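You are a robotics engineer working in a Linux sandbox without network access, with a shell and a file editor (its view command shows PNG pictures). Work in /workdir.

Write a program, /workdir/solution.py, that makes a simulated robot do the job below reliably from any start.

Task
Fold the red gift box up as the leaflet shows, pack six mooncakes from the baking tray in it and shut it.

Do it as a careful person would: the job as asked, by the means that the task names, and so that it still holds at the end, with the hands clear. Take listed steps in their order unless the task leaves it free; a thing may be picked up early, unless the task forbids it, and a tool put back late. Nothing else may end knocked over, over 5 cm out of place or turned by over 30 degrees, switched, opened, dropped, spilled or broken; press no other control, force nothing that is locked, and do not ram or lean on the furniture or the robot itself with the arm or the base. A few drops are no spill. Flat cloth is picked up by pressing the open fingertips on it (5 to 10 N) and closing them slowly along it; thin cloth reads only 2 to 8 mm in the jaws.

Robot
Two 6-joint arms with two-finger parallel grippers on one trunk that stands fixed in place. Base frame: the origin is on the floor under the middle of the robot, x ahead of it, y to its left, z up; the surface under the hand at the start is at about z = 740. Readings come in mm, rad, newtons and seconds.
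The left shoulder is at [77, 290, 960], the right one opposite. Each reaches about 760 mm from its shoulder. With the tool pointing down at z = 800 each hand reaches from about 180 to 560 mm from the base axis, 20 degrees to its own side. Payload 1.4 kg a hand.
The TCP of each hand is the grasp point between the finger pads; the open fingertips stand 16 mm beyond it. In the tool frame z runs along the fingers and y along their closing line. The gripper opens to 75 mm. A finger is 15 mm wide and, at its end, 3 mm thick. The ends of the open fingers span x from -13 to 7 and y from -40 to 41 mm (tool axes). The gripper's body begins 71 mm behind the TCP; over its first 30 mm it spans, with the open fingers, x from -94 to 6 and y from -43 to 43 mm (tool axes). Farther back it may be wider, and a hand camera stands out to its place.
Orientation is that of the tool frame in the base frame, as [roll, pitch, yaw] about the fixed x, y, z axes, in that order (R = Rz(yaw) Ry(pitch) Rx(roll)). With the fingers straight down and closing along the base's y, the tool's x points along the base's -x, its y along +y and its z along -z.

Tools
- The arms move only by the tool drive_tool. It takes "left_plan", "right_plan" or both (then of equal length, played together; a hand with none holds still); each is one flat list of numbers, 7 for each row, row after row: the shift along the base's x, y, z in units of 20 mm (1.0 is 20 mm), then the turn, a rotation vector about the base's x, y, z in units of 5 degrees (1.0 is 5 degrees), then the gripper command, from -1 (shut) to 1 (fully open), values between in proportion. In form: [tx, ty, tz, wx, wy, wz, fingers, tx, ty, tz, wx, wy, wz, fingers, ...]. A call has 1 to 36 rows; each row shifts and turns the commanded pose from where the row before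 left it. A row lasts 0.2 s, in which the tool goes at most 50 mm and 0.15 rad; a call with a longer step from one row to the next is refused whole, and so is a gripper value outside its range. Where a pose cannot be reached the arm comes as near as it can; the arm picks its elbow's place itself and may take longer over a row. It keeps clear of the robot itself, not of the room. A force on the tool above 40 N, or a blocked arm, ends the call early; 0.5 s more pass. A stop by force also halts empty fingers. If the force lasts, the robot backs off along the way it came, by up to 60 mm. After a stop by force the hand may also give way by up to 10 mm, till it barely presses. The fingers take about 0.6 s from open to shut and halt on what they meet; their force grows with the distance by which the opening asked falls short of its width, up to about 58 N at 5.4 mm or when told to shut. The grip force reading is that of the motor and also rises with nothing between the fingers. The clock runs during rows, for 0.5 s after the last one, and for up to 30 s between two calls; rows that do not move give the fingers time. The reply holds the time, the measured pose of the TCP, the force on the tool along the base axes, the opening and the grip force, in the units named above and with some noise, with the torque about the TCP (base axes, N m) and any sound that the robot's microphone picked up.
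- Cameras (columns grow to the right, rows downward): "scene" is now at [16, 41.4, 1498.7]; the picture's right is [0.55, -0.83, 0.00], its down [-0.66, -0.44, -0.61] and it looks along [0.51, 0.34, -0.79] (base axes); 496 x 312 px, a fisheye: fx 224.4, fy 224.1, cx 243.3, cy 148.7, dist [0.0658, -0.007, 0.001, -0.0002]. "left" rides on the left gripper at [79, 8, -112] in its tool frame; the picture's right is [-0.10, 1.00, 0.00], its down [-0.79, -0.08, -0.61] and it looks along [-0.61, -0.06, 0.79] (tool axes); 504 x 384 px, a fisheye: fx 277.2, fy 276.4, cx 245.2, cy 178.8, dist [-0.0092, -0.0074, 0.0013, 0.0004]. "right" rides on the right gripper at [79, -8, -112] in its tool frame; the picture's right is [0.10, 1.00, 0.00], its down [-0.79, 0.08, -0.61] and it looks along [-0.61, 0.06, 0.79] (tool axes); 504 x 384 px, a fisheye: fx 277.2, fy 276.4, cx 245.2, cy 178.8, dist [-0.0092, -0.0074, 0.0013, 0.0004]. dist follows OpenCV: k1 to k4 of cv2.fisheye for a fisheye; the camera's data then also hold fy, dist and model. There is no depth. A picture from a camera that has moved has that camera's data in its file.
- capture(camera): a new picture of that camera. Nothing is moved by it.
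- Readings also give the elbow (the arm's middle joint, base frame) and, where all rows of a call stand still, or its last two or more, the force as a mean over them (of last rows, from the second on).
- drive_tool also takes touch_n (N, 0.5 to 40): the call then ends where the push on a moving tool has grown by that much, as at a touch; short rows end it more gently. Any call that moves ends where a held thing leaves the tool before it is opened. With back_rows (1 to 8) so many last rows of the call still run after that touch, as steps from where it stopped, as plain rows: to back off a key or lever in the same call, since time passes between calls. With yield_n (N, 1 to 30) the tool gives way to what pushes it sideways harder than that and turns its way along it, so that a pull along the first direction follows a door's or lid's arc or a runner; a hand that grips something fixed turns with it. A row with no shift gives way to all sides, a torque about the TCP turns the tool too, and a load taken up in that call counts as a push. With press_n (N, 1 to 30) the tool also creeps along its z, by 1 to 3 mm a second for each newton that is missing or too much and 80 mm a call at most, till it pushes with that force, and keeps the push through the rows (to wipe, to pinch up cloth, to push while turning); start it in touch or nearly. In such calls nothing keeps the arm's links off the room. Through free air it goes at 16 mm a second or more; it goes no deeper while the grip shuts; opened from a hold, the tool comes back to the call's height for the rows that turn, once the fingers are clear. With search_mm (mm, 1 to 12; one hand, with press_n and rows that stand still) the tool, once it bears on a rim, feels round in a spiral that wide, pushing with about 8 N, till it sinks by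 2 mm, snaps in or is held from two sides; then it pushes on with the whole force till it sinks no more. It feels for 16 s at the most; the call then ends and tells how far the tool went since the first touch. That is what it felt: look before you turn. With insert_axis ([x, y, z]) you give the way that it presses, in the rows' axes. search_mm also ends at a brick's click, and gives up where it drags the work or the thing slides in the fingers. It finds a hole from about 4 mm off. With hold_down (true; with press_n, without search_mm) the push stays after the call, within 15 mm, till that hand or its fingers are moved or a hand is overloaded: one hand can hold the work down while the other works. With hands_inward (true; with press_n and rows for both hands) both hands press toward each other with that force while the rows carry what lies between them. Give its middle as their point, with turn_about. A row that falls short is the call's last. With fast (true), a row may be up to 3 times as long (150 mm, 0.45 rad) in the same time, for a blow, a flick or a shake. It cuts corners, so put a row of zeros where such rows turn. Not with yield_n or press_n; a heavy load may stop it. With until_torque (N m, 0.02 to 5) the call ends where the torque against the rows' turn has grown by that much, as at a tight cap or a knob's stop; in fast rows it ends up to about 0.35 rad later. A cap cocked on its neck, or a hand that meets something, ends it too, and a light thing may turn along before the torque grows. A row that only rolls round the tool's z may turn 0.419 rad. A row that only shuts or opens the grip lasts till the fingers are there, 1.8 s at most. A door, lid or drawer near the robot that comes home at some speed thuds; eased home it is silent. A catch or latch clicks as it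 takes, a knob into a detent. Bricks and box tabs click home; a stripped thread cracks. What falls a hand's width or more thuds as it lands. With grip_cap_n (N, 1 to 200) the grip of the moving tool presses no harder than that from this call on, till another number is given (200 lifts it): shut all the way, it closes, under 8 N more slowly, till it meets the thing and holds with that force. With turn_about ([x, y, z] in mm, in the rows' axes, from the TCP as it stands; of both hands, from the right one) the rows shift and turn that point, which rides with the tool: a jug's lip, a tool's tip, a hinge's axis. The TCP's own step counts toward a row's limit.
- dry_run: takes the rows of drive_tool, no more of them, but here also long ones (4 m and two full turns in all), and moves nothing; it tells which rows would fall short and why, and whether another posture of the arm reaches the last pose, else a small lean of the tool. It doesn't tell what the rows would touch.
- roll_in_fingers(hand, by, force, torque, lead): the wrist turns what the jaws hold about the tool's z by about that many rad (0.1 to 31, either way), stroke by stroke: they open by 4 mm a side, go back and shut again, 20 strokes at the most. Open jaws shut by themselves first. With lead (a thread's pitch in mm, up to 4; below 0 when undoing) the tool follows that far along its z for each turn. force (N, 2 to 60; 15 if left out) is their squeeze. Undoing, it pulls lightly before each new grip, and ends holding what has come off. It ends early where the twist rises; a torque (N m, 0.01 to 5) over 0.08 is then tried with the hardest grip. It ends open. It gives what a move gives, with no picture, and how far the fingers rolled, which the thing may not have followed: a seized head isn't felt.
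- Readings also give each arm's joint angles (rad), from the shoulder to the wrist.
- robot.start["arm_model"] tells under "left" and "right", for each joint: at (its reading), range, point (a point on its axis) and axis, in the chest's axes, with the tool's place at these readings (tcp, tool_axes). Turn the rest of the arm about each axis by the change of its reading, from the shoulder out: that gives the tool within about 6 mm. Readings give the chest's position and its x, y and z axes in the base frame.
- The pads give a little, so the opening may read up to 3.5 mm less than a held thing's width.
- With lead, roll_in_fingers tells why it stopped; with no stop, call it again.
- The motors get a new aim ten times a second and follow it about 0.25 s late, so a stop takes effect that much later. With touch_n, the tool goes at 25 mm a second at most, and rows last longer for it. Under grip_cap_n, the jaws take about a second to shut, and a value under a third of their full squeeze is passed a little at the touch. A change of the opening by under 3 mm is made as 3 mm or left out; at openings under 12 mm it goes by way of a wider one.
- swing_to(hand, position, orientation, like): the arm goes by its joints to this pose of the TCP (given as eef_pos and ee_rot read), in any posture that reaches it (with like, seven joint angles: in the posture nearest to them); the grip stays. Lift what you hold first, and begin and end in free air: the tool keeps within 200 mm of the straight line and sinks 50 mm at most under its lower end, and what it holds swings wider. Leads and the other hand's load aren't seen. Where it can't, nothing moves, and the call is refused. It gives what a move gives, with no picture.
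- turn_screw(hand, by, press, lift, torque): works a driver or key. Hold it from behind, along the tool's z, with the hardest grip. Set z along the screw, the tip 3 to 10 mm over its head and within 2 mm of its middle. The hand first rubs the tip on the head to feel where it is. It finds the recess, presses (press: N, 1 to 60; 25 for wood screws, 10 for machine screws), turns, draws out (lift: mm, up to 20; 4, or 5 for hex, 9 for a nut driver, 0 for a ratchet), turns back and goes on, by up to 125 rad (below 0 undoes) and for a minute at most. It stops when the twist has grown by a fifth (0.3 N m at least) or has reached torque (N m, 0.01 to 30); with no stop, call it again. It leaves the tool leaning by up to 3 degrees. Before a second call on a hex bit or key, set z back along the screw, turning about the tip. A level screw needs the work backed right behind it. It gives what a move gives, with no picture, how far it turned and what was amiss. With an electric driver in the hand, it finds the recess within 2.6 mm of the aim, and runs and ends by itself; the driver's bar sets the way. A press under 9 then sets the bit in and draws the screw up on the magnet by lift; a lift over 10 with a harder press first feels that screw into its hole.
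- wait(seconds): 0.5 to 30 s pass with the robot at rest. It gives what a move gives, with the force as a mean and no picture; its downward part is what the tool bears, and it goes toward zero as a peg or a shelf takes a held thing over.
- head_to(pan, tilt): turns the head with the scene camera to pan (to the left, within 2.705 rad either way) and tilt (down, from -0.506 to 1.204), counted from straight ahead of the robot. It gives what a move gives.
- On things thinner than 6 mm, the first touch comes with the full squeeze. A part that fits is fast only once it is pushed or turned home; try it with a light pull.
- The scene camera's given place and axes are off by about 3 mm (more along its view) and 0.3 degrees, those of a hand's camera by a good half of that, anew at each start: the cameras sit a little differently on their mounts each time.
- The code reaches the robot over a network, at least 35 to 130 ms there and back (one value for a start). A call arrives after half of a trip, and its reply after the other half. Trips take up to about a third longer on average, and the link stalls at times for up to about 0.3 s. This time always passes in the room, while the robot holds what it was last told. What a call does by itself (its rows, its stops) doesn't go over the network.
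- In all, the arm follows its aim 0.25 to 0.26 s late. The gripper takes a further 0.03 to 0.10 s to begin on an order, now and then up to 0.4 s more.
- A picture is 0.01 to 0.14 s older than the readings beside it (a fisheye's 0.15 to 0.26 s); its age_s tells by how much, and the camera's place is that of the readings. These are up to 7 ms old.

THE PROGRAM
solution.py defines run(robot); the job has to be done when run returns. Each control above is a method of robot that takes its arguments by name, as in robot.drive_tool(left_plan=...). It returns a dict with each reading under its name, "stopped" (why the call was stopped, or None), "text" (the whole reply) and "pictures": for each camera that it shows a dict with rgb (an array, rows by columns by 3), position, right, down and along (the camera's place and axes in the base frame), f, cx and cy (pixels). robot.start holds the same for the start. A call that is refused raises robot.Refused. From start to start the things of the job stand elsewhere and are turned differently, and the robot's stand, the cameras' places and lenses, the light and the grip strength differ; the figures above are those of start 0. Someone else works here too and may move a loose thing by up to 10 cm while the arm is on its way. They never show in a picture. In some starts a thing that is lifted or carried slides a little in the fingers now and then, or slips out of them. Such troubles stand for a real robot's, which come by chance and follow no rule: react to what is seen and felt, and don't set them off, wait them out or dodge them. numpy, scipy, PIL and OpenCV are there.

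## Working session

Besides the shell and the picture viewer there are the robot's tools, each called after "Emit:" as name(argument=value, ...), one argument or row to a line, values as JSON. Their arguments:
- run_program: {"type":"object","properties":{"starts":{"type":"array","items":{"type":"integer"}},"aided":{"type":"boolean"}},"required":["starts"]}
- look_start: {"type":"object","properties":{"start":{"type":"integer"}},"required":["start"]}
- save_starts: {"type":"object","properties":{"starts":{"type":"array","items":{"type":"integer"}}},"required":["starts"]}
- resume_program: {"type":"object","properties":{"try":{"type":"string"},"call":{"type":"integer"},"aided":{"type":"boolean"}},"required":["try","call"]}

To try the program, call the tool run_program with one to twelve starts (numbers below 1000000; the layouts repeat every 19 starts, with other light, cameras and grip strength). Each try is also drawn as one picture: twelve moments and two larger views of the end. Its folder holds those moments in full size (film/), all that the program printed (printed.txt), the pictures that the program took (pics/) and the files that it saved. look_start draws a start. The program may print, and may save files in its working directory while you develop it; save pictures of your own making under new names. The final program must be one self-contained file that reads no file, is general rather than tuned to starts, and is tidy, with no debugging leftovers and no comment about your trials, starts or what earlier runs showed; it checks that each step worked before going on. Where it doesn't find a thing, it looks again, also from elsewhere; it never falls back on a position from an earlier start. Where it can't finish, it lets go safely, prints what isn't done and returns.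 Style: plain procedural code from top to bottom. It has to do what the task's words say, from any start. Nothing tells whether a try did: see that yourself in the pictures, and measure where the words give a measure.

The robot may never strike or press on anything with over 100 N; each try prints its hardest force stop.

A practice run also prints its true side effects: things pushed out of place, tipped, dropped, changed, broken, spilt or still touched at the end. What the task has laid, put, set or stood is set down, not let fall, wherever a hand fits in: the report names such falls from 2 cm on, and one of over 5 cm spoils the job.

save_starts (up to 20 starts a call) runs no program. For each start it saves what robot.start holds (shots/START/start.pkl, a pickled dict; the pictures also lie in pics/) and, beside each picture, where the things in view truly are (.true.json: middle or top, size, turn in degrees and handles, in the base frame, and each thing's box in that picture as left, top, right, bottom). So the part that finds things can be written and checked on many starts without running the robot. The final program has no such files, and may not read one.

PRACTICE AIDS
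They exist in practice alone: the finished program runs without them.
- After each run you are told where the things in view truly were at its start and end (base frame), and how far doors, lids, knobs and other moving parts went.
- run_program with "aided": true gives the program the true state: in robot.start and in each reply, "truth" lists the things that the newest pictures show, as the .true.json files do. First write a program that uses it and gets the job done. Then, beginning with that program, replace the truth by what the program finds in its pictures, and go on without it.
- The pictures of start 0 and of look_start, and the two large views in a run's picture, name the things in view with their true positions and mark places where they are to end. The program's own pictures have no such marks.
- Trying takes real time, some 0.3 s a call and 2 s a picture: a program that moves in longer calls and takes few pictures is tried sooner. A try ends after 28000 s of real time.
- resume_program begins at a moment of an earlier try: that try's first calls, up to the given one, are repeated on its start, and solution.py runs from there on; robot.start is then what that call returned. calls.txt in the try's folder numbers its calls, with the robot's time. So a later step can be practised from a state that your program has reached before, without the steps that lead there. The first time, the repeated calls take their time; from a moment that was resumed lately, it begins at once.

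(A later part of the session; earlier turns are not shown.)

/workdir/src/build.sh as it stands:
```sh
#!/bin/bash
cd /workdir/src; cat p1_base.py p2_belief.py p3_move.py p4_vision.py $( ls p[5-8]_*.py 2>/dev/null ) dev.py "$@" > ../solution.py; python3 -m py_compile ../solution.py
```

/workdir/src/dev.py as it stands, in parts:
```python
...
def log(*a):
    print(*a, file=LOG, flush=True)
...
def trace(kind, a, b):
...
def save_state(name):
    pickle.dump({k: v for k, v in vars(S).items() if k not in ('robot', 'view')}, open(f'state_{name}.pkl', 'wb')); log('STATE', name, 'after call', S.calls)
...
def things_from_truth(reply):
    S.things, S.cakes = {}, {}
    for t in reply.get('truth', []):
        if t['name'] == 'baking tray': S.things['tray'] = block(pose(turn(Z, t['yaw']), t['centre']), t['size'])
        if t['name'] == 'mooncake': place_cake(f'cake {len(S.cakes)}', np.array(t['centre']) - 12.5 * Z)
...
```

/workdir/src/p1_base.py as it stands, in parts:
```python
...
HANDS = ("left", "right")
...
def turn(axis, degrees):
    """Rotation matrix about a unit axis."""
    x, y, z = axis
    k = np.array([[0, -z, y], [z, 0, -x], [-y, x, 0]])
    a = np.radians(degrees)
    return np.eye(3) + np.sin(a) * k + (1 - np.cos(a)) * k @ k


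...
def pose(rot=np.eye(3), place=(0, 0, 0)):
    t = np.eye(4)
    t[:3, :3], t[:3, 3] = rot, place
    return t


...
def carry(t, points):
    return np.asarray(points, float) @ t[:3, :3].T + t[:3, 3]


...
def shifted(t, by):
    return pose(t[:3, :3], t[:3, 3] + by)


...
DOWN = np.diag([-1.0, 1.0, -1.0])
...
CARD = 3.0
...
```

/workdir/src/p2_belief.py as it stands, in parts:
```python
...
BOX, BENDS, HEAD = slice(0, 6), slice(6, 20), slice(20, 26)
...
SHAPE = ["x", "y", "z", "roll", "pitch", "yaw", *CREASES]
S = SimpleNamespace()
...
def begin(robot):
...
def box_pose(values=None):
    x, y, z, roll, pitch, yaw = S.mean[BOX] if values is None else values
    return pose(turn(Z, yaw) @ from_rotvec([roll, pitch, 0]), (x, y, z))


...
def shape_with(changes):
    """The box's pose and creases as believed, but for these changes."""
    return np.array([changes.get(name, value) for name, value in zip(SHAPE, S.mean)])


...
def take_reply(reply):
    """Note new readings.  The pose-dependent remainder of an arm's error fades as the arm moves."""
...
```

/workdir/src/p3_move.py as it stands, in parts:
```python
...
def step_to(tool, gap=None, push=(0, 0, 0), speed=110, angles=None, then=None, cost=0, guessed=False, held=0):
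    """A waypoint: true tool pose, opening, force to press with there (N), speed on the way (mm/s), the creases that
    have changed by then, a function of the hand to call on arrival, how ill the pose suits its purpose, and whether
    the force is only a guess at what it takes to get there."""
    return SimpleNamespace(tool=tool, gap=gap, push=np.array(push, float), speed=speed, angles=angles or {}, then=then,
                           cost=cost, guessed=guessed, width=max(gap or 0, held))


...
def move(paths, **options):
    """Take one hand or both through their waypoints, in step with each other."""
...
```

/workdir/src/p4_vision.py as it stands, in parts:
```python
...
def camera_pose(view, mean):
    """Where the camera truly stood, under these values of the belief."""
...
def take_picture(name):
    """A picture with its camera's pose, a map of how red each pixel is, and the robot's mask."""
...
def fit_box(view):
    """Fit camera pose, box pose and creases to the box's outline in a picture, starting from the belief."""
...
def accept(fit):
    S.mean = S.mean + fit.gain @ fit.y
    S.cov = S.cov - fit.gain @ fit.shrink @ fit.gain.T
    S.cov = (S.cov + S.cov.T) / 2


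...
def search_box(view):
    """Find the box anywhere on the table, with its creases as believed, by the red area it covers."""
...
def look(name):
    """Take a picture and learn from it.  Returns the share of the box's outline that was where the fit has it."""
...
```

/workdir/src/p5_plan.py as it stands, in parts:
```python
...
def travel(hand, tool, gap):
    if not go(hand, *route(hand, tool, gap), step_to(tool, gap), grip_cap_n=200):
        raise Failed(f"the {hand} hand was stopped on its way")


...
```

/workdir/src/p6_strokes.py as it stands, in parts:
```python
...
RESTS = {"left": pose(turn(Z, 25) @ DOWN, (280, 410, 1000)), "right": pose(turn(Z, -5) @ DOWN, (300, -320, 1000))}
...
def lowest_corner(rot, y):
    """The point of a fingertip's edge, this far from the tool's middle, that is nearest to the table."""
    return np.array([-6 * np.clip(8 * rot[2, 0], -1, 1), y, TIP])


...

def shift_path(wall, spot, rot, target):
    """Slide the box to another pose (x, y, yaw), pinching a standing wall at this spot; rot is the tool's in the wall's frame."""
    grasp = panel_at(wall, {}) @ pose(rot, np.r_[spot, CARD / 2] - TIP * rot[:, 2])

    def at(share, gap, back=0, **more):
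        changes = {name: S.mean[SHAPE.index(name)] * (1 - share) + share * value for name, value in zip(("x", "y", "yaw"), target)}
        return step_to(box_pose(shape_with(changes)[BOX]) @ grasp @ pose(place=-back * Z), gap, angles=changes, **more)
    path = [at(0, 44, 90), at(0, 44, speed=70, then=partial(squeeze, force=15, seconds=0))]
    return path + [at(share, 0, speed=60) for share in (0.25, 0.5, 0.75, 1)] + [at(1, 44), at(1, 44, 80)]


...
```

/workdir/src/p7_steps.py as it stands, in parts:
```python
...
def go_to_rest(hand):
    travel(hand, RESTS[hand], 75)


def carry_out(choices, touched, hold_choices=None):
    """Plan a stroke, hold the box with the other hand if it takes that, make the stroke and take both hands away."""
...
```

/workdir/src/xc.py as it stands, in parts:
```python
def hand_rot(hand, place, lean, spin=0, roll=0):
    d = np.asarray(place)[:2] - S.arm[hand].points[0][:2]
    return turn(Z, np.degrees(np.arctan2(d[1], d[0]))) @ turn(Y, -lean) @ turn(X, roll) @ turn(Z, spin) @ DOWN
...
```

View /workdir/tmp/ortho.jpg

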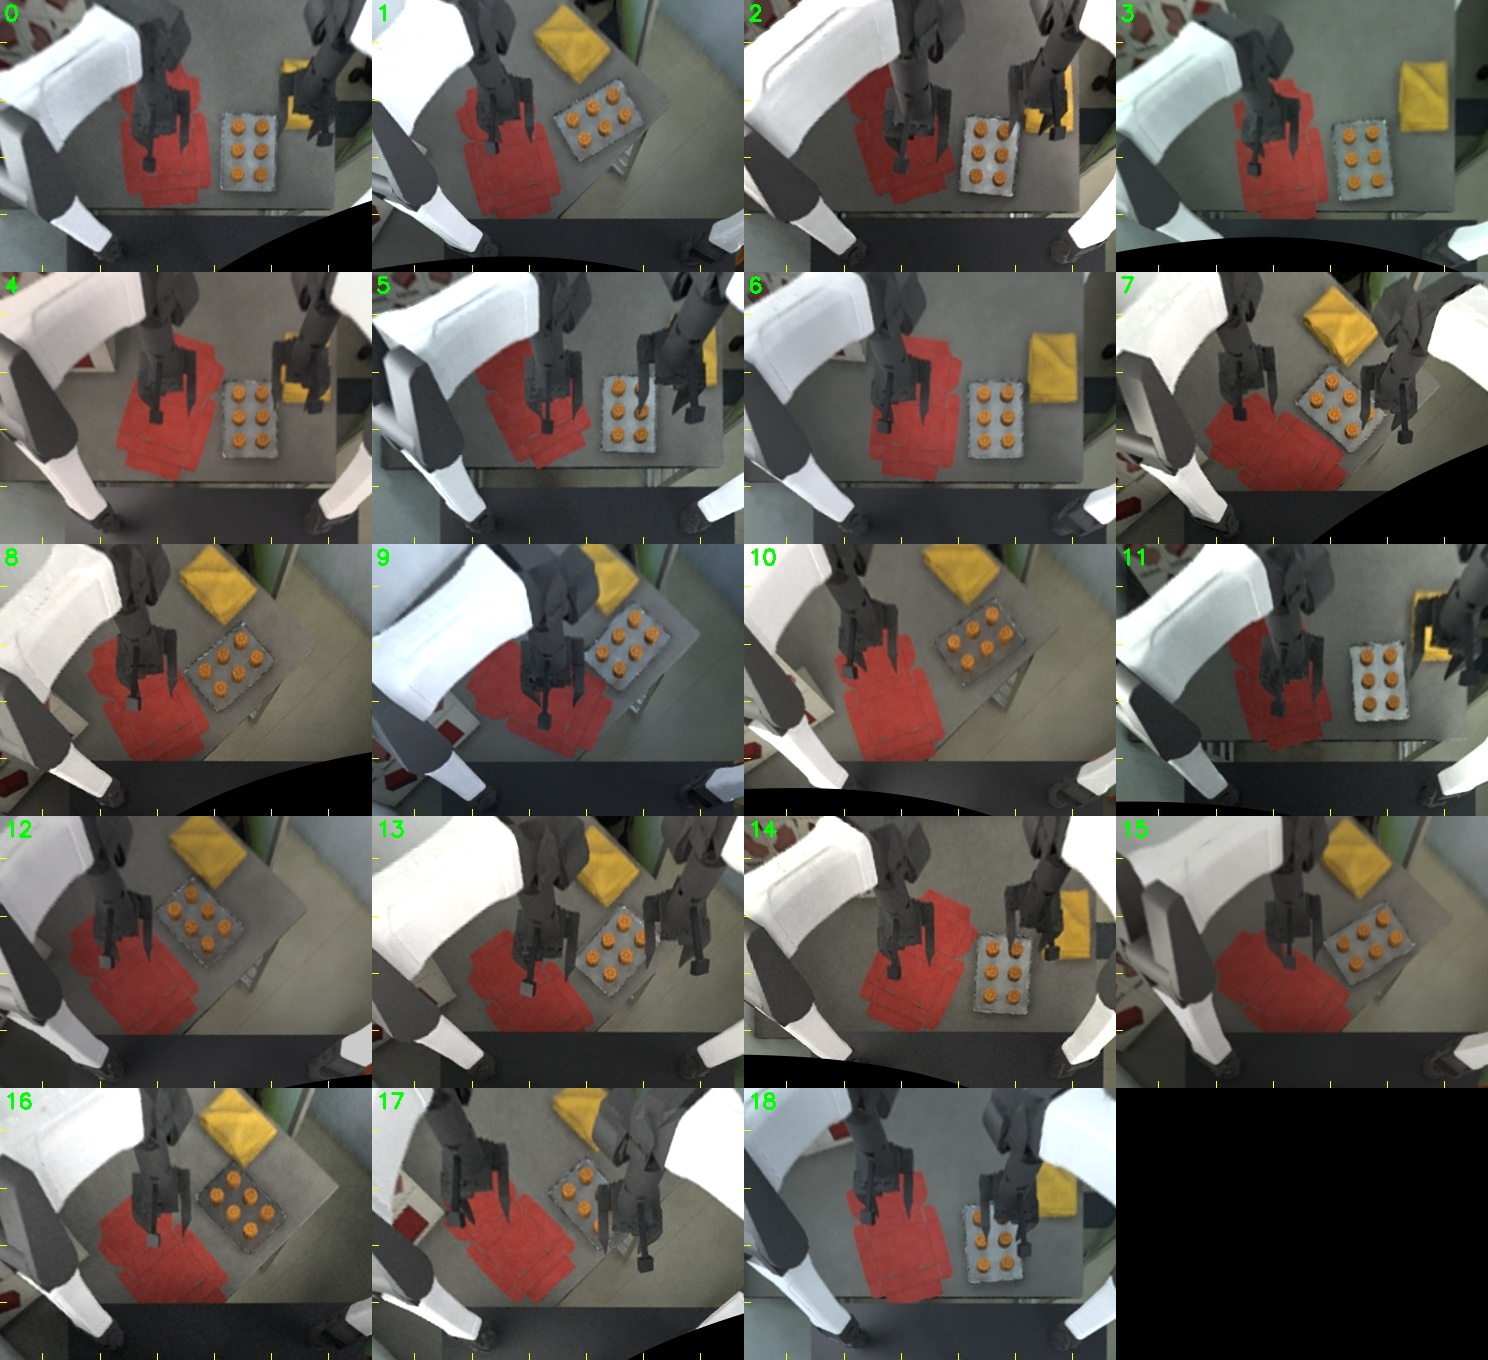

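```bash
cd /workdir/src; python3 - <<'E'
s=open('p6_strokes.py').read()
new='''def on_the_way(target, share):
    """The box's x, y and yaw when it has gone a share of its way to a target."""
    return {name: S.mean[SHAPE.index(name)] * (1 - share) + share * value for name, value in zip(("x", "y", "yaw"), target)}


def drag_path(spot, rot, target):
    """Slide the box to another pose (x, y, yaw) with both open fingertips pressing on its floor."""
    grasp = pose(rot, np.r_[spot, CARD] - rot @ lowest_corner(rot, 0))
    places = [box_pose(shape_with(on_the_way(target, share))[BOX]) @ grasp for share in (0, 1)]
    way = places[1][:3, 3] - places[0][:3, 3]
    friction = 3.5 * way / max(np.linalg.norm(way), 25)

    def at(share, up=0, push=(0, 0, 0), **more):
        changes = on_the_way(target, share)
        return step_to(shifted(box_pose(shape_with(changes)[BOX]) @ grasp, up * Z), 70, push, angles=changes, **more)
    path = [at(0, 95), at(0, 10), at(0, speed=30), at(0, 0, -9 * Z, speed=60)]
    path += [at(share, 0, friction - 9 * Z, speed=60) for share in (0.25, 0.5, 0.75, 1)]
    return path + [at(1, 0, -9 * Z), at(1, speed=60), at(1, 20, speed=60), at(1, 95)]


def drags(target):
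    return [((lean / 16) ** 2 + np.hypot(*spot) / 30, partial(drag_path, spot, turn(Z, spin) @ turn(Y, -lean) @ DOWN, target))
            for spot in ((0, 0), (0, 40), (0, -40)) for spin in range(0, 360, 20) for lean in (0, 12, 24, 36, -12, -24)]


def shift_path('''
s=s.replace("def shift_path(",new)
s=s.replace('''changes = {name: S.mean[SHAPE.index(name)] * (1 - share) + share * value for name, value in zip(("x", "y", "yaw"), target)}
        return step_to(box''','''changes = on_the_way(target, share)
        return step_to(box''')
open('p6_strokes.py','w').write(s)
E
cat > x14.py <<'E'
def keep(name):
    v = take_picture(name); S.kept.append(v)
@guarded
def run(robot):
    begin(robot); things_from_truth(robot.start); S.kept = []
    move({h: [step_to(RESTS[h], 75, speed=200)] for h in HANDS})
    take_reply(robot.head_to(pan=0.35, tilt=1.1)); S.calls += 1
    view = take_picture('scene'); log('search', search_box(view), S.mean[BOX])
    fit = fit_box(view); trace('fit', fit, view); accept(fit); S.kept.append(view)
    look('left'); S.kept.append(S.view); look('right'); S.kept.append(S.view)
    travel('left', pose(turn(Z, 75) @ turn(Y, -20) @ DOWN, (150, 620, 1080)), 75)
    look('scene'); S.kept.append(S.view); keep('left')
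    go_to_rest('left')
    for hand, views in [('left', [(0, 0, 130, 5, 0, 0), (-30, 20, 80, 15, 45, 10)])]:
        for u, v, z, lean, spin, roll in views:
            p = carry(box_pose(), (u, v, z))
            travel(hand, pose(hand_rot(hand, p, lean, spin, roll), p), 75)
            look(hand); S.kept.append(S.view)
        go_to_rest(hand)
    for v in S.kept: v.pose = camera_pose(v, S.mean)
    pickle.dump((S.kept, S.mean), open('views.pkl', 'wb')); S.kept = S.view = None
    save_state('cal')
    x, y, yaw = S.mean[[0, 1, 5]]
    target = (x + 10, y + 40, yaw + np.clip(25 - yaw, -25, 25)); log('target', np.array(target))
    S.stepwise = 1
    carry_out(drags(target), ['floor'])
E
./build.sh xc.py x14.py
```

```text
(no output)
```

Emit:
run_program(
  starts=[1,4,7,9,12,13,16,17],
  aided=true,
)

```text
start 1: the program ran to its end; ended at 39 s after 32 calls; force stops 0; side effects: none; picture: runs/079_start1/film.png
truly, at the start (base frame, mm): red gift box middle [365.0, 271.0, 741.0], turned -74.0 degrees; mooncake middle [495.0, -54.0, 756.0], turned -115.0 degrees; red gift box inside top [366.0, 272.0, 743.0], turned -74.0 degrees; mooncake middle [454.0, 15.0, 756.0], turned -81.0 degrees; mooncake middle [523.0, 56.0, 756.0], turned -64.0 degrees; mooncake middle [564.0, -13.0, 756.0], turned -98.0 degrees; mooncake middle [605.0, -82.0, 756.0], turned -132.0 degrees; mooncake middle [536.0, -122.0, 756.0], turned -149.0 degrees; red gift box right side middle [399.0, 150.0, 741.0], turned to 0.0 degrees (shut 90.0, open 0.0); red gift box right front ear middle [300.0, 122.0, 741.0], turned to -0.0 degrees (shut 90.0, open 0.0); red gift box front wall middle [267.0, 244.0, 741.0], turned to -0.0 degrees (shut 90.0, open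 0.0); red gift box wall top middle [240.0, 236.0, 741.0], turned to -0.0 degrees (shut 90.0, open 0.0); red gift box inner wall middle [214.0, 229.0, 741.0], turned to -0.0 degrees (shut 90.0, open 0.0); red gift box right back ear middle [496.0, 178.0, 741.0], turned to 0.0 degrees (shut 90.0, open 0.0); red gift box back wall middle [462.0, 299.0, 741.0], turned to -0.0 degrees (shut 90.0, open 0.0); red gift box left side middle [330.0, 393.0, 741.0], turned to 0.0 degrees (shut 90.0, open 0.0)
truly, at the end (base frame, mm): red gift box middle [375.0, 297.0, 742.0], turned -73.0 degrees; mooncake middle [495.0, -54.0, 756.0], turned -115.0 degrees; red gift box inside top [376.0, 298.0, 743.0], turned -73.0 degrees; mooncake middle [454.0, 15.0, 756.0], turned -81.0 degrees; mooncake middle [523.0, 56.0, 756.0], turned -64.0 degrees; mooncake middle [564.0, -13.0, 756.0], turned -98.0 degrees; mooncake middle [605.0, -82.0, 756.0], turned -132.0 degrees; mooncake middle [536.0, -122.0, 756.0], turned -149.0 degrees; red gift box left front ear middle [240.0, 388.0, 742.0], turned to 0.0 degrees (shut 90.0, open 0.0); red gift box left side middle [338.0, 418.0, 742.0], turned to 0.0 degrees (shut 90.0, open 0.0); red gift box front wall middle [278.0, 268.0, 742.0], turned to 0.0 degrees (shut 90.0, open 0.0); red gift box wall top middle [251.0, 259.0, 742.0], turned to 0.0 degrees (shut 90.0, open 0.0); red gift box left back ear middle [434.0, 448.0, 742.0], turned to 0.0 degrees (shut 90.0, open 0.0); red gift box inner wall middle [225.0, 251.0, 742.0], turned to 0.0 degrees (shut 90.0, open 0.0); red gift box back wall middle [472.0, 327.0, 742.0], turned to 0.0 degrees (shut 90.0, open 0.0); red gift box left lid wing middle [532.0, 467.0, 742.0], turned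 to 0.0 degrees (shut 90.0, open 0.0)
truly, parts that move: red gift box right side turns from 90 (shut) to 0 (open) degrees: 0 at the start, 0 to 0 on the way, 0 at the end; red gift box right front ear turns from 90 (shut) to 0 (open) degrees: -0 at the start, -0 to -0 on the way, -0 at the end; red gift box front wall turns from 90 (shut) to 0 (open) degrees: -0 at the start, -0 to -0 on the way, 0 at the end; red gift box wall top turns from 90 (shut) to 0 (open) degrees: -0 at the start, -0 to -0 on the way, 0 at the end; red gift box inner wall turns from 90 (shut) to 0 (open) degrees: -0 at the start, -0 to -0 on the way, 0 at the end; red gift box right back ear turns from 90 (shut) to 0 (open) degrees: 0 at the start, 0 to 0 on the way, 0 at the end; red gift box back wall turns from 90 (shut) to 0 (open) degrees: -0 at the start, -0 to -0 on the way, 0 at the end; red gift box left side turns from 90 (shut) to 0 (open) degrees: 0 at the start, 0 to 0 on the way, 0 at the end

start 4: the program ran to its end; ended at 43 s after 32 calls; force stops 0; side effects: none; picture: runs/079_start4/film.png
truly, at the start (base frame, mm): red gift box middle [414.0, 167.0, 741.0], turned -107.0 degrees; mooncake middle [509.0, -165.0, 756.0], turned 176.0 degrees; red gift box inside top [416.0, 166.0, 743.0], turned -107.0 degrees; mooncake middle [508.0, -85.0, 756.0], turned 159.0 degrees; mooncake middle [429.0, -166.0, 756.0], turned 142.0 degrees; mooncake middle [428.0, -86.0, 756.0], turned 125.0 degrees; mooncake middle [349.0, -167.0, 756.0], turned 108.0 degrees; mooncake middle [348.0, -87.0, 756.0], turned 91.0 degrees; red gift box right front ear middle [279.0, 77.0, 741.0], turned to -0.0 degrees (shut 90.0, open 0.0); red gift box right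 side middle [377.0, 46.0, 741.0], turned to 0.0 degrees (shut 90.0, open 0.0); red gift box front wall middle [317.0, 197.0, 741.0], turned to -0.0 degrees (shut 90.0, open 0.0); baking tray middle [429.0, -126.0, 746.0], turned -89.0 degrees; red gift box wall top middle [291.0, 205.0, 741.0], turned to -0.0 degrees (shut 90.0, open 0.0); red gift box inner wall middle [264.0, 213.0, 741.0], turned to -0.0 degrees (shut 90.0, open 0.0); red gift box right back ear middle [473.0, 17.0, 741.0], turned to 0.0 degrees (shut 90.0, open 0.0); red gift box back wall middle [511.0, 137.0, 741.0], turned to -0.0 degrees (shut 90.0, open 0.0)
truly, at the end (base frame, mm): red gift box middle [425.0, 194.0, 742.0], turned -105.0 degrees; mooncake middle [509.0, -165.0, 756.0], turned 176.0 degrees; red gift box inside top [427.0, 194.0, 743.0], turned -105.0 degrees; mooncake middle [508.0, -85.0, 756.0], turned 159.0 degrees; mooncake middle [429.0, -166.0, 756.0], turned 142.0 degrees; mooncake middle [428.0, -86.0, 756.0], turned 125.0 degrees; mooncake middle [349.0, -167.0, 756.0], turned 108.0 degrees; mooncake middle [348.0, -87.0, 756.0], turned 91.0 degrees; red gift box left front ear middle [360.0, 343.0, 742.0], turned to 0.0 degrees (shut 90.0, open 0.0); red gift box inner wall middle [274.0, 236.0, 742.0], turned to -0.0 degrees (shut 90.0, open 0.0); red gift box wall top middle [301.0, 229.0, 742.0], turned to -0.0 degrees (shut 90.0, open 0.0); red gift box front wall middle [328.0, 221.0, 742.0], turned to 0.0 degrees (shut 90.0, open 0.0); red gift box left side middle [459.0, 316.0, 742.0], turned to 0.0 degrees (shut 90.0, open 0.0); baking tray middle [429.0, -126.0, 746.0], turned -89.0 degrees; red gift box left back ear middle [556.0, 289.0, 742.0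], turned to 0.0 degrees (shut 90.0, open 0.0); yellow t-shirt middle [616.0, -312.0, 752.0], its own corners (two of the hem, then the upper outer ends) [[491.0, -241.0, 742.0], [504.0, -238.0, 752.0], [592.0, -322.0, 756.0], [597.0, -338.0, 745.0]], the middle of its top edge [518.0, -383.0, 749.0], 25% lying open
truly, parts that move: red gift box right front ear turns from 90 (shut) to 0 (open) degrees: -0 at the start, -0 to -0 on the way, 0 at the end; red gift box right side turns from 90 (shut) to 0 (open) degrees: 0 at the start, 0 to 0 on the way, 0 at the end; red gift box front wall turns from 90 (shut) to 0 (open) degrees: -0 at the start, -0 to -0 on the way, 0 at the end; red gift box wall top turns from 90 (shut) to 0 (open) degrees: -0 at the start, -0 to -0 on the way, -0 at the end; red gift box inner wall turns from 90 (shut) to 0 (open) degrees: -0 at the start, -0 to -0 on the way, -0 at the end; red gift box right back ear turns from 90 (shut) to 0 (open) degrees: 0 at the start, 0 to 0 on the way, 0 at the end; red gift box back wall turns from 90 (shut) to 0 (open) degrees: -0 at the start, -0 to -0 on the way, 0 at the end; red gift box left front ear turns from 90 (shut) to 0 (open) degrees: -0 at the start, -0 to -0 on the way, 0 at the end

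start 7: the program ran to its end; ended at 48 s after 32 calls; force stops 0; side effects: none; picture: runs/079_start7/film.png
truly, at the start (base frame, mm): red gift box middle [279.0, 132.0, 741.0], turned -36.0 degrees; mooncake middle [444.0, -21.0, 756.0], turned 172.0 degrees; red gift box inside top [280.0, 133.0, 743.0], turned -36.0 degrees; mooncake middle [391.0, -81.0, 756.0], turned 138.0 degrees; mooncake middle [497.0, 38.0, 756.0], turned -154.0 degrees; mooncake middle [451.0, -134.0, 756.0], turned 155.0 degrees; mooncake middle [557.0, -15.0, 756.0], turned -137.0 degrees; mooncake middle [504.0, -74.0, 756.0], turned -171.0 degrees; red gift box back wall middle [338.0, 214.0, 741.0], turned to -0.0 degrees (shut 90.0, open 0.0); red gift box right front ear middle [322.0, -25.0, 741.0], turned to -0.0 degrees (shut 90.0, open 0.0); red gift box right back ear middle [440.0, 140.0, 741.0], turned to 0.0 degrees (shut 90.0, open 0.0); red gift box lid middle [394.0, 292.0, 741.0], turned to 0.0 degrees (shut 90.0, open 0.0); red gift box right side middle [382.0, 58.0, 741.0], turned to 0.0 degrees (shut 90.0, open 0.0); red gift box right lid wing middle [490.0, 227.0, 741.0], turned to 0.0 degrees (shut 90.0, open 0.0); red gift box left back ear middle [235.0, 287.0, 741.0], turned to 0.0 degrees (shut 90.0, open 0.0); red gift box inner wall middle [188.0, 4.0, 741.0], turned to -0.0 degrees (shut 90.0, open 0.0)
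truly, at the end (base frame, mm): red gift box middle [285.0, 155.0, 742.0], turned -38.0 degrees; mooncake middle [444.0, -21.0, 756.0], turned 172.0 degrees; red gift box inside top [286.0, 156.0, 743.0], turned -38.0 degrees; mooncake middle [391.0, -81.0, 756.0], turned 138.0 degrees; mooncake middle [497.0, 38.0, 756.0], turned -154.0 degrees; mooncake middle [451.0, -134.0, 756.0], turned 155.0 degrees; mooncake middle [557.0, -15.0, 756.0], turned -137.0 degrees; mooncake middle [504.0, -74.0, 756.0], turned -171.0 degrees; red gift box left lid wing middle [315.0, 384.0, 742.0], turned to 0.0 degrees (shut 90.0, open 0.0); red gift box left back ear middle [246.0, 311.0, 742.0], turned to 0.0 degrees (shut 90.0, open 0.0); gift box leaflet middle [239.0, 637.0, 873.0], turned -49.0 degrees; red gift box lid middle [405.0, 311.0, 742.0], turned to 0.0 degrees (shut 90.0, open 0.0); red gift box lid flap middle [461.0, 384.0, 741.0], turned to 0.0 degrees (shut 90.0, open 0.0); red gift box back wall middle [346.0, 235.0, 742.0], turned to -0.0 degrees (shut 90.0, open 0.0); red gift box left side middle [185.0, 231.0, 742.0], turned to 0.0 degrees (shut 90.0, open 0.0); red gift box right lid wing middle [498.0, 243.0, 742.0], turned to 0.0 degrees (shut 90.0, open 0.0)
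truly, parts that move: red gift box back wall turns from 90 (shut) to 0 (open) degrees: -0 at the start, -0 to -0 on the way, -0 at the end; red gift box right front ear turns from 90 (shut) to 0 (open) degrees: -0 at the start, -0 to -0 on the way, -0 at the end; red gift box right back ear turns from 90 (shut) to 0 (open) degrees: 0 at the start, 0 to 0 on the way, 0 at the end; red gift box lid turns from 90 (shut) to 0 (open) degrees: 0 at the start, 0 to 0 on the way, 0 at the end; red gift box right side turns from 90 (shut) to 0 (open) degrees: 0 at the start, 0 to 0 on the way, 0 at the end; red gift box right lid wing turns from 90 (shut) to 0 (open) degrees: 0 at the start, 0 to 0 on the way, 0 at the end; red gift box left back ear turns from 90 (shut) to 0 (open) degrees: 0 at the start, 0 to 0 on the way, 0 at the end; red gift box inner wall turns from 90 (shut) to 0 (open) degrees: -0 at the start, -0 to -0 on the way, -0 at the end

start 9: the program ran to its end; ended at 44 s after 32 calls; force stops 0; side effects: none; picture: runs/079_start9/film.png
truly, at the start (base frame, mm): red gift box middle [385.0, 110.0, 741.0], turned -25.0 degrees; mooncake middle [613.0, -220.0, 756.0], turned -133.0 degrees; red gift box inside top [386.0, 112.0, 743.0], turned -25.0 degrees; mooncake middle [668.0, -162.0, 756.0], turned -116.0 degrees; mooncake middle [555.0, -166.0, 756.0], turned -99.0 degrees; mooncake middle [497.0, -111.0, 756.0], turned -65.0 degrees; mooncake middle [552.0, -52.0, 756.0], turned -48.0 degrees; mooncake middle [610.0, -107.0, 756.0], turned -82.0 degrees; red gift box left front ear middle [227.0, 71.0, 741.0], turned to -0.0 degrees (shut 90.0, open 0.0); red gift box front wall middle [342.0, 19.0, 741.0],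 turned to -0.0 degrees (shut 90.0, open 0.0); red gift box left side middle [271.0, 164.0, 741.0], turned to 0.0 degrees (shut 90.0, open 0.0); red gift box wall top middle [330.0, -6.0, 741.0], turned to -0.0 degrees (shut 90.0, open 0.0); red gift box inner wall middle [318.0, -31.0, 741.0], turned to -0.0 degrees (shut 90.0, open 0.0); red gift box left back ear middle [314.0, 255.0, 741.0], turned to 0.0 degrees (shut 90.0, open 0.0); red gift box back wall middle [428.0, 202.0, 741.0], turned to -0.0 degrees (shut 90.0, open 0.0); red gift box right front ear middle [455.0, -36.0, 741.0], turned to -0.0 degrees (shut 90.0, open 0.0)
truly, at the end (base frame, mm): red gift box middle [391.0, 134.0, 742.0], turned -29.0 degrees; mooncake middle [613.0, -220.0, 756.0], turned -133.0 degrees; red gift box inside top [392.0, 135.0, 743.0], turned -29.0 degrees; mooncake middle [668.0, -162.0, 756.0], turned -116.0 degrees; mooncake middle [555.0, -166.0, 756.0], turned -99.0 degrees; mooncake middle [497.0, -111.0, 756.0], turned -65.0 degrees; mooncake middle [552.0, -52.0, 756.0], turned -48.0 degrees; mooncake middle [610.0, -107.0, 756.0], turned -82.0 degrees; gift box leaflet middle [246.0, 591.0, 873.0], turned -46.0 degrees; red gift box left lid wing middle [386.0, 365.0, 742.0], turned to 0.0 degrees (shut 90.0, open 0.0); red gift box left back ear middle [329.0, 283.0, 742.0], turned to 0.0 degrees (shut 90.0, open 0.0); red gift box left side middle [280.0, 195.0, 742.0], turned to 0.0 degrees (shut 90.0, open 0.0); red gift box lid middle [486.0, 307.0, 741.0], turned to 0.0 degrees (shut 90.0, open 0.0); red gift box back wall middle [440.0, 223.0, 742.0], turned to -0.0 degrees (shut 90.0, open 0.0); red gift box lid flap middle [530.0, 387.0, 741.0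], turned to 0.0 degrees (shut 90.0, open 0.0); red gift box left front ear middle [231.0, 105.0, 742.0], turned to 0.0 degrees (shut 90.0, open 0.0)
truly, parts that move: red gift box left front ear turns from 90 (shut) to 0 (open) degrees: -0 at the start, -0 to -0 on the way, 0 at the end; red gift box front wall turns from 90 (shut) to 0 (open) degrees: -0 at the start, -0 to -0 on the way, 0 at the end; red gift box left side turns from 90 (shut) to 0 (open) degrees: 0 at the start, 0 to 0 on the way, 0 at the end; red gift box wall top turns from 90 (shut) to 0 (open) degrees: -0 at the start, -0 to -0 on the way, -0 at the end; red gift box inner wall turns from 90 (shut) to 0 (open) degrees: -0 at the start, -0 to -0 on the way, -0 at the end; red gift box left back ear turns from 90 (shut) to 0 (open) degrees: 0 at the start, 0 to 0 on the way, 0 at the end; red gift box back wall turns from 90 (shut) to 0 (open) degrees: -0 at the start, -0 to -0 on the way, -0 at the end; red gift box right front ear turns from 90 (shut) to 0 (open) degrees: -0 at the start, -0 to -0 on the way, -0 at the end

start 12: the program ran to its end; ended at 40 s after 32 calls; force stops 0; side effects: none; picture: runs/079_start12/film.png
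truly, at the start (base frame, mm): red gift box middle [353.0, 246.0, 741.0], turned -50.0 degrees; mooncake middle [661.0, 79.0, 756.0], turned -141.0 degrees; red gift box inside top [354.0, 247.0, 743.0], turned -50.0 degrees; mooncake middle [548.0, 80.0, 756.0], turned 168.0 degrees; mooncake middle [491.0, 24.0, 756.0], turned 134.0 degrees; mooncake middle [547.0, -33.0, 756.0], turned 151.0 degrees; mooncake middle [604.0, 23.0, 756.0], turned -175.0 degrees; mooncake middle [605.0, 136.0, 756.0], turned -158.0 degrees; red gift box front wall middle [276.0, 180.0, 741.0], turned to -0.0 degrees (shut 90.0, open 0.0); red gift box wall top middle [255.0, 162.0, 741.0], turned to -0.0 degrees (shut 90.0, open 0.0); red gift box right side middle [435.0, 150.0, 741.0], turned to 0.0 degrees (shut 90.0, open 0.0); red gift box inner wall middle [234.0, 144.0, 741.0], turned to -0.0 degrees (shut 90.0, open 0.0); red gift box right front ear middle [357.0, 84.0, 741.0], turned to -0.0 degrees (shut 90.0, open 0.0); red gift box back wall middle [430.0, 312.0, 741.0], turned to -0.0 degrees (shut 90.0, open 0.0); red gift box left side middle [271.0, 342.0, 741.0], turned to 0.0 degrees (shut 90.0, open 0.0); red gift box left front ear middle [193.0, 275.0, 741.0], turned to -0.0 degrees (shut 90.0, open 0.0)
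truly, at the end (base frame, mm): red gift box middle [359.0, 275.0, 742.0], turned -54.0 degrees; mooncake middle [661.0, 79.0, 756.0], turned -141.0 degrees; red gift box inside top [361.0, 276.0, 743.0], turned -54.0 degrees; mooncake middle [548.0, 80.0, 756.0], turned 168.0 degrees; mooncake middle [491.0, 24.0, 756.0], turned 134.0 degrees; mooncake middle [547.0, -33.0, 756.0], turned 151.0 degrees; mooncake middle [604.0, 23.0, 756.0], turned -175.0 degrees; mooncake middle [605.0, 136.0, 756.0], turned -158.0 degrees; red gift box left side middle [285.0, 377.0, 742.0], turned to 0.0 degrees (shut 90.0, open 0.0); red gift box left back ear middle [366.0, 436.0, 742.0], turned to 0.0 degrees (shut 90.0, open 0.0); red gift box left front ear middle [202.0, 316.0, 742.0], turned to 0.0 degrees (shut 90.0, open 0.0); red gift box back wall middle [441.0, 335.0, 742.0], turned to 0.0 degrees (shut 90.0, open 0.0); red gift box left lid wing middle [452.0, 487.0, 742.0], turned to 0.0 degrees (shut 90.0, open 0.0); red gift box front wall middle [278.0, 215.0, 742.0], turned to 0.0 degrees (shut 90.0, open 0.0); red gift box wall top middle [255.0, 199.0, 742.0], turned to -0.0 degrees (shut 90.0, open 0.0); red gift box lid middle [518.0, 392.0, 742.0], turned to -0.0 degrees (shut 90.0, open 0.0)
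truly, parts that move: red gift box front wall turns from 90 (shut) to 0 (open) degrees: -0 at the start, -0 to -0 on the way, 0 at the end; red gift box wall top turns from 90 (shut) to 0 (open) degrees: -0 at the start, -0 to -0 on the way, -0 at the end; red gift box right side turns from 90 (shut) to 0 (open) degrees: 0 at the start, 0 to 0 on the way, 0 at the end; red gift box inner wall turns from 90 (shut) to 0 (open) degrees: -0 at the start, -0 to -0 on the way, -0 at the end; red gift box right front ear turns from 90 (shut) to 0 (open) degrees: -0 at the start, -0 to -0 on the way, 0 at the end; red gift box back wall turns from 90 (shut) to 0 (open) degrees: -0 at the start, -0 to -0 on the way, 0 at the end; red gift box left side turns from 90 (shut) to 0 (open) degrees: 0 at the start, 0 to 0 on the way, 0 at the end; red gift box left front ear turns from 90 (shut) to 0 (open) degrees: -0 at the start, -0 to -0 on the way, 0 at the end

start 13: the program ran to its end; ended at 47 s after 32 calls; force stops 0; side effects: none; picture: runs/079_start13/film.png
truly, at the start (base frame, mm): red gift box middle [252.0, 163.0, 741.0], turned -54.0 degrees; mooncake middle [496.0, -74.0, 756.0], turned -81.0 degrees; red gift box inside top [254.0, 164.0, 743.0], turned -54.0 degrees; mooncake middle [443.0, -133.0, 756.0], turned -98.0 degrees; mooncake middle [503.0, -187.0, 756.0], turned -132.0 degrees; mooncake middle [383.0, -80.0, 756.0], turned -64.0 degrees; mooncake middle [556.0, -127.0, 756.0], turned -115.0 degrees; mooncake middle [437.0, -20.0, 756.0], turned -47.0 degrees; red gift box right side middle [326.0, 60.0, 741.0], turned to 0.0 degrees (shut 90.0, open 0.0); red gift box front wall middle [170.0, 104.0, 741.0],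 turned to -0.0 degrees (shut 90.0, open 0.0); red gift box right front ear middle [243.0, 1.0, 741.0], turned to -0.0 degrees (shut 90.0, open 0.0); red gift box wall top middle [148.0, 88.0, 741.0], turned to -0.0 degrees (shut 90.0, open 0.0); red gift box inner wall middle [125.0, 72.0, 741.0], turned to -0.0 degrees (shut 90.0, open 0.0); red gift box right back ear middle [408.0, 119.0, 741.0], turned to 0.0 degrees (shut 90.0, open 0.0); red gift box back wall middle [335.0, 222.0, 741.0], turned to -0.0 degrees (shut 90.0, open 0.0); red gift box left side middle [179.0, 265.0, 741.0], turned to 0.0 degrees (shut 90.0, open 0.0)
truly, at the end (base frame, mm): red gift box middle [260.0, 193.0, 742.0], turned -57.0 degrees; mooncake middle [496.0, -74.0, 756.0], turned -81.0 degrees; red gift box inside top [261.0, 194.0, 743.0], turned -57.0 degrees; mooncake middle [443.0, -133.0, 756.0], turned -98.0 degrees; mooncake middle [503.0, -187.0, 756.0], turned -132.0 degrees; mooncake middle [383.0, -80.0, 756.0], turned -64.0 degrees; mooncake middle [556.0, -127.0, 756.0], turned -115.0 degrees; mooncake middle [437.0, -20.0, 756.0], turned -47.0 degrees; red gift box left back ear middle [276.0, 353.0, 742.0], turned to 0.0 degrees (shut 90.0, open 0.0); red gift box left lid wing middle [366.0, 399.0, 742.0], turned to 0.0 degrees (shut 90.0, open 0.0); red gift box left side middle [192.0, 299.0, 742.0], turned to 0.0 degrees (shut 90.0, open 0.0); red gift box back wall middle [345.0, 248.0, 742.0], turned to -0.0 degrees (shut 90.0, open 0.0); red gift box lid middle [426.0, 299.0, 741.0], turned to 0.0 degrees (shut 90.0, open 0.0); gift box leaflet middle [282.0, 681.0, 873.0], turned -57.0 degrees; red gift box lid flap middle [503.0, 349.0, 741.0], turned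 to 0.0 degrees (shut 90.0, open 0.0); red gift box left front ear middle [105.0, 244.0, 742.0], turned to 0.0 degrees (shut 90.0, open 0.0)
truly, parts that move: red gift box right side turns from 90 (shut) to 0 (open) degrees: 0 at the start, 0 to 0 on the way, 0 at the end; red gift box front wall turns from 90 (shut) to 0 (open) degrees: -0 at the start, -0 to -0 on the way, 0 at the end; red gift box right front ear turns from 90 (shut) to 0 (open) degrees: -0 at the start, -0 to -0 on the way, 0 at the end; red gift box wall top turns from 90 (shut) to 0 (open) degrees: -0 at the start, -0 to -0 on the way, 0 at the end; red gift box inner wall turns from 90 (shut) to 0 (open) degrees: -0 at the start, -0 to -0 on the way, 0 at the end; red gift box right back ear turns from 90 (shut) to 0 (open) degrees: 0 at the start, 0 to 0 on the way, 0 at the end; red gift box back wall turns from 90 (shut) to 0 (open) degrees: -0 at the start, -0 to -0 on the way, -0 at the end; red gift box left side turns from 90 (shut) to 0 (open) degrees: 0 at the start, 0 to 0 on the way, 0 at the end

start 16: the program ran to its end; ended at 46 s after 32 calls; force stops 0; side effects: none; picture: runs/079_start16/film.png
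truly, at the start (base frame, mm): red gift box middle [284.0, 142.0, 741.0], turned -50.0 degrees; mooncake middle [490.0, -178.0, 756.0], turned 152.0 degrees; red gift box inside top [285.0, 143.0, 743.0], turned -50.0 degrees; mooncake middle [546.0, -122.0, 756.0], turned -174.0 degrees; mooncake middle [547.0, -9.0, 756.0], turned -157.0 degrees; mooncake middle [433.0, -121.0, 756.0], turned 135.0 degrees; mooncake middle [603.0, -65.0, 756.0], turned -140.0 degrees; mooncake middle [490.0, -65.0, 756.0], turned 169.0 degrees; red gift box back wall middle [362.0, 207.0, 741.0], turned to -0.0 degrees (shut 90.0, open 0.0); red gift box right side middle [364.0, 45.0, 741.0], turned to 0.0 degrees (shut 90.0, open 0.0); red gift box front wall middle [206.0, 78.0, 741.0], turned to -0.0 degrees (shut 90.0, open 0.0); red gift box right back ear middle [442.0, 109.0, 741.0], turned to 0.0 degrees (shut 90.0, open 0.0); red gift box wall top middle [184.0, 60.0, 741.0], turned to -0.0 degrees (shut 90.0, open 0.0); red gift box right front ear middle [285.0, -20.0, 741.0], turned to -0.0 degrees (shut 90.0, open 0.0); red gift box left side middle [203.0, 239.0, 741.0], turned to 0.0 degrees (shut 90.0, open 0.0); red gift box inner wall middle [163.0, 42.0, 741.0], turned to -0.0 degrees (shut 90.0, open 0.0)
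truly, at the end (base frame, mm): red gift box middle [291.0, 169.0, 742.0], turned -55.0 degrees; mooncake middle [490.0, -178.0, 756.0], turned 152.0 degrees; red gift box inside top [292.0, 170.0, 743.0], turned -55.0 degrees; mooncake middle [546.0, -122.0, 756.0], turned -174.0 degrees; mooncake middle [547.0, -9.0, 756.0], turned -157.0 degrees; mooncake middle [433.0, -121.0, 756.0], turned 135.0 degrees; mooncake middle [603.0, -65.0, 756.0], turned -140.0 degrees; mooncake middle [490.0, -65.0, 756.0], turned 169.0 degrees; red gift box left back ear middle [299.0, 330.0, 742.0], turned to 0.0 degrees (shut 90.0, open 0.0); red gift box left lid wing middle [387.0, 380.0, 742.0], turned to 0.0 degrees (shut 90.0, open 0.0); red gift box left side middle [217.0, 272.0, 742.0], turned to 0.0 degrees (shut 90.0, open 0.0); gift box leaflet middle [303.0, 655.0, 873.0], turned -51.0 degrees; red gift box back wall middle [373.0, 228.0, 741.0], turned to -0.0 degrees (shut 90.0, open 0.0); red gift box lid middle [451.0, 284.0, 741.0], turned to 0.0 degrees (shut 90.0, open 0.0); red gift box left front ear middle [134.0, 212.0, 742.0], turned to 0.0 degrees (shut 90.0, open 0.0); red gift box lid flap middle [526.0, 337.0, 741.0], turned to 0.0 degrees (shut 90.0, open 0.0)
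truly, parts that move: red gift box back wall turns from 90 (shut) to 0 (open) degrees: -0 at the start, -0 to -0 on the way, -0 at the end; red gift box right side turns from 90 (shut) to 0 (open) degrees: 0 at the start, 0 to 0 on the way, 0 at the end; red gift box front wall turns from 90 (shut) to 0 (open) degrees: -0 at the start, -0 to -0 on the way, 0 at the end; red gift box right back ear turns from 90 (shut) to 0 (open) degrees: 0 at the start, 0 to 0 on the way, 0 at the end; red gift box wall top turns from 90 (shut) to 0 (open) degrees: -0 at the start, -0 to -0 on the way, -0 at the end; red gift box right front ear turns from 90 (shut) to 0 (open) degrees: -0 at the start, -0 to -0 on the way, -0 at the end; red gift box left side turns from 90 (shut) to 0 (open) degrees: 0 at the start, 0 to 0 on the way, 0 at the end; red gift box inner wall turns from 90 (shut) to 0 (open) degrees: -0 at the start, -0 to -0 on the way, -0 at the end

start 17: the program ran to its end; ended at 42 s after 32 calls; force stops 0; side effects: none; picture: runs/079_start17/film.png
truly, at the start (base frame, mm): red gift box middle [395.0, 232.0, 741.0], turned -46.0 degrees; mooncake middle [578.0, 64.0, 756.0], turned -160.0 degrees; red gift box inside top [396.0, 233.0, 743.0], turned -46.0 degrees; mooncake middle [519.0, 10.0, 756.0], turned 166.0 degrees; mooncake middle [573.0, -49.0, 756.0], turned -177.0 degrees; mooncake middle [632.0, 4.0, 756.0], turned -143.0 degrees; mooncake middle [514.0, -103.0, 756.0], turned 149.0 degrees; mooncake middle [460.0, -44.0, 756.0], turned 132.0 degrees; red gift box front wall middle [322.0, 162.0, 741.0], turned to -0.0 degrees (shut 90.0, open 0.0); red gift box wall top middle [301.0, 143.0, 741.0], turned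 to -0.0 degrees (shut 90.0, open 0.0); red gift box left front ear middle [233.0, 252.0, 741.0], turned to -0.0 degrees (shut 90.0, open 0.0); red gift box left side middle [307.0, 323.0, 741.0], turned to 0.0 degrees (shut 90.0, open 0.0); red gift box inner wall middle [282.0, 124.0, 741.0], turned to -0.0 degrees (shut 90.0, open 0.0); red gift box back wall middle [468.0, 302.0, 741.0], turned to -0.0 degrees (shut 90.0, open 0.0); red gift box left back ear middle [380.0, 393.0, 741.0], turned to 0.0 degrees (shut 90.0, open 0.0); red gift box right front ear middle [408.0, 70.0, 741.0], turned to -0.0 degrees (shut 90.0, open 0.0)
truly, at the end (base frame, mm): red gift box middle [399.0, 251.0, 742.0], turned -49.0 degrees; mooncake middle [578.0, 64.0, 756.0], turned -160.0 degrees; red gift box inside top [400.0, 252.0, 743.0], turned -49.0 degrees; mooncake middle [519.0, 10.0, 756.0], turned 166.0 degrees; mooncake middle [573.0, -49.0, 756.0], turned -177.0 degrees; mooncake middle [632.0, 4.0, 756.0], turned -143.0 degrees; mooncake middle [514.0, -103.0, 756.0], turned 149.0 degrees; mooncake middle [460.0, -44.0, 756.0], turned 132.0 degrees; red gift box left side middle [315.0, 346.0, 742.0], turned to 0.0 degrees (shut 90.0, open 0.0); red gift box left back ear middle [391.0, 412.0, 742.0], turned to 0.0 degrees (shut 90.0, open 0.0); red gift box left front ear middle [238.0, 278.0, 742.0], turned to 0.0 degrees (shut 90.0, open 0.0); red gift box left lid wing middle [472.0, 470.0, 742.0], turned to 0.0 degrees (shut 90.0, open 0.0); red gift box back wall middle [475.0, 318.0, 742.0], turned to -0.0 degrees (shut 90.0, open 0.0); red gift box front wall middle [323.0, 184.0, 742.0], turned to 0.0 degrees (shut 90.0, open 0.0); red gift box wall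 top middle [302.0, 166.0, 742.0], turned to -0.0 degrees (shut 90.0, open 0.0); red gift box lid middle [547.0, 381.0, 741.0], turned to -0.0 degrees (shut 90.0, open 0.0)
truly, parts that move: red gift box front wall turns from 90 (shut) to 0 (open) degrees: -0 at the start, -0 to -0 on the way, 0 at the end; red gift box wall top turns from 90 (shut) to 0 (open) degrees: -0 at the start, -0 to -0 on the way, -0 at the end; red gift box left front ear turns from 90 (shut) to 0 (open) degrees: -0 at the start, -0 to -0 on the way, 0 at the end; red gift box left side turns from 90 (shut) to 0 (open) degrees: 0 at the start, 0 to 0 on the way, 0 at the end; red gift box inner wall turns from 90 (shut) to 0 (open) degrees: -0 at the start, -0 to -0 on the way, -0 at the end; red gift box back wall turns from 90 (shut) to 0 (open) degrees: -0 at the start, -0 to -0 on the way, -0 at the end; red gift box left back ear turns from 90 (shut) to 0 (open) degrees: 0 at the start, 0 to 0 on the way, 0 at the end; red gift box right front ear turns from 90 (shut) to 0 (open) degrees: -0 at the start, -0 to -0 on the way, -0 at the end
```

```bash
cd /workdir; for d in $(ls -d runs/* | tail -8); do echo $d; grep -E "target|PLAN|Error|Failed|look scene" $d/log.txt | cut -c1-170; done
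```

```text
runs/079_start1
#3 look scene n=222 ok=1.00 chi=4 box [369.3 269.7  16. ]  | box=[365 271 741  16   0]
#7 look scene n=224 ok=1.00 chi=0 box [368.2 271.8  16. ]  | box=[365 271 741  16   0]
target [374.6 312.9  25. ]
PLAN    0 drag l (0, 0) z[ 0. -0. -1.]x[-1. -0.  0.]
#32 look scene n=224 ok=1.00 chi=2 box [374.5 300.9  17.5]  | box=[375 297 742  17   0]
runs/079_start12
#3 look scene n=222 ok=1.00 chi=0 box [351.7 246.6  40.5]  | box=[353 246 741  40   0]
#7 look scene n=222 ok=1.00 chi=0 box [350.5 246.9  40.5]  | box=[353 246 741  40   0]
target [354.1 287.2  25. ]
PLAN    0 drag l (0, 0) z[-0.  0. -1.]x[-1. -0. -0.]
#32 look scene n=212 ok=1.00 chi=3 box [351.2 278.4  36.5]  | box=[359 275 742  36   0]
runs/079_start13
#3 look scene n=174 ok=1.00 chi=1 box [257.8 165.4  35.4]  | box=[252 163 741  36   0]
#7 look scene n=173 ok=1.00 chi=0 box [256.7 164.3  35.5]  | box=[252 163 741  36   0]
target [262.1 204.1  25. ]
PLAN    3 drag l (0, 0) z[-0. -0. -1.]x[0.5 0.9 0. ]
#32 look scene n=176 ok=1.00 chi=1 box [260.2 195.5  32.7]  | box=[260 193 742  33   0]
runs/079_start16
#3 look scene n=193 ok=1.00 chi=1 box [288.8 144.9  39.8]  | box=[284 142 741  40   0]
#7 look scene n=192 ok=1.00 chi=0 box [286.8 145.1  39.8]  | box=[284 142 741  40   0]
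target [290.1 184.8  25. ]
PLAN    1 drag l (0, 0) z[ 0. -0. -1.]x[-0.9 -0.3  0. ]
#32 look scene n=191 ok=1.00 chi=5 box [287.6 174.2  35.9]  | box=[291 169 742  35   0]
runs/079_start17
#3 look scene n=241 ok=1.00 chi=0 box [391.2 232.3  43.7]  | box=[395 232 741  44   0]
#7 look scene n=242 ok=1.00 chi=0 box [391.2 232.8  43.7]  | box=[395 232 741  44   0]
target [396.8 272.5  25. ]
PLAN    0 drag l (0, 0) z[ 0. -0. -1.]x[-1.  0.  0.]
#32 look scene n=242 ok=1.00 chi=2 box [390.8 253.7  41.5]  | box=[399 251 742  41   0]
runs/079_start4
#3 look scene n=267 ok=0.99 chi=1 box [416.6 173.6 -17.4]  | box=[414 167 741 -17   0]
#7 look scene n=266 ok=0.99 chi=0 box [413.5 171.2 -17.4]  | box=[414 167 741 -17   0]
target [419.2 211.    7.8]
PLAN    0 drag l (0, 0) z[ 0.  0. -1.]x[-1.  0.  0.]
#32 look scene n=270 ok=0.99 chi=2 box [420.1 200.5 -15.2]  | box=[425 194 742 -15   0]
runs/079_start7
#3 look scene n=188 ok=0.99 chi=1 box [276.7 142.1  54.3]  | box=[279 132 741  54   0]
#7 look scene n=187 ok=0.99 chi=0 box [277.1 140.   54.4]  | box=[279 132 741  54   0]
target [279.3 176.8  29.7]
PLAN    0 drag l (0, 0) z[ 0. -0. -1.]x[ 0.5  0.9 -0. ]
#32 look scene n=186 ok=0.99 chi=12 box [275.  161.2  52.8]  | box=[285 155 742  52   0]
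runs/079_start9
#3 look scene n=255 ok=1.00 chi=1 box [390.3 110.1  65. ]  | box=[385 110 741  65   0]
#7 look scene n=257 ok=1.00 chi=1 box [390.1 110.6  65. ]  | box=[385 110 741  65   0]
target [395.2 152.7  40.2]
PLAN    0 drag l (0, 0) z[-0. -0. -1.]x[-1.  0. -0.]
#32 look scene n=253 ok=1.00 chi=5 box [391.6 138.1  61.6]  | box=[391 134 742  61   0]
```

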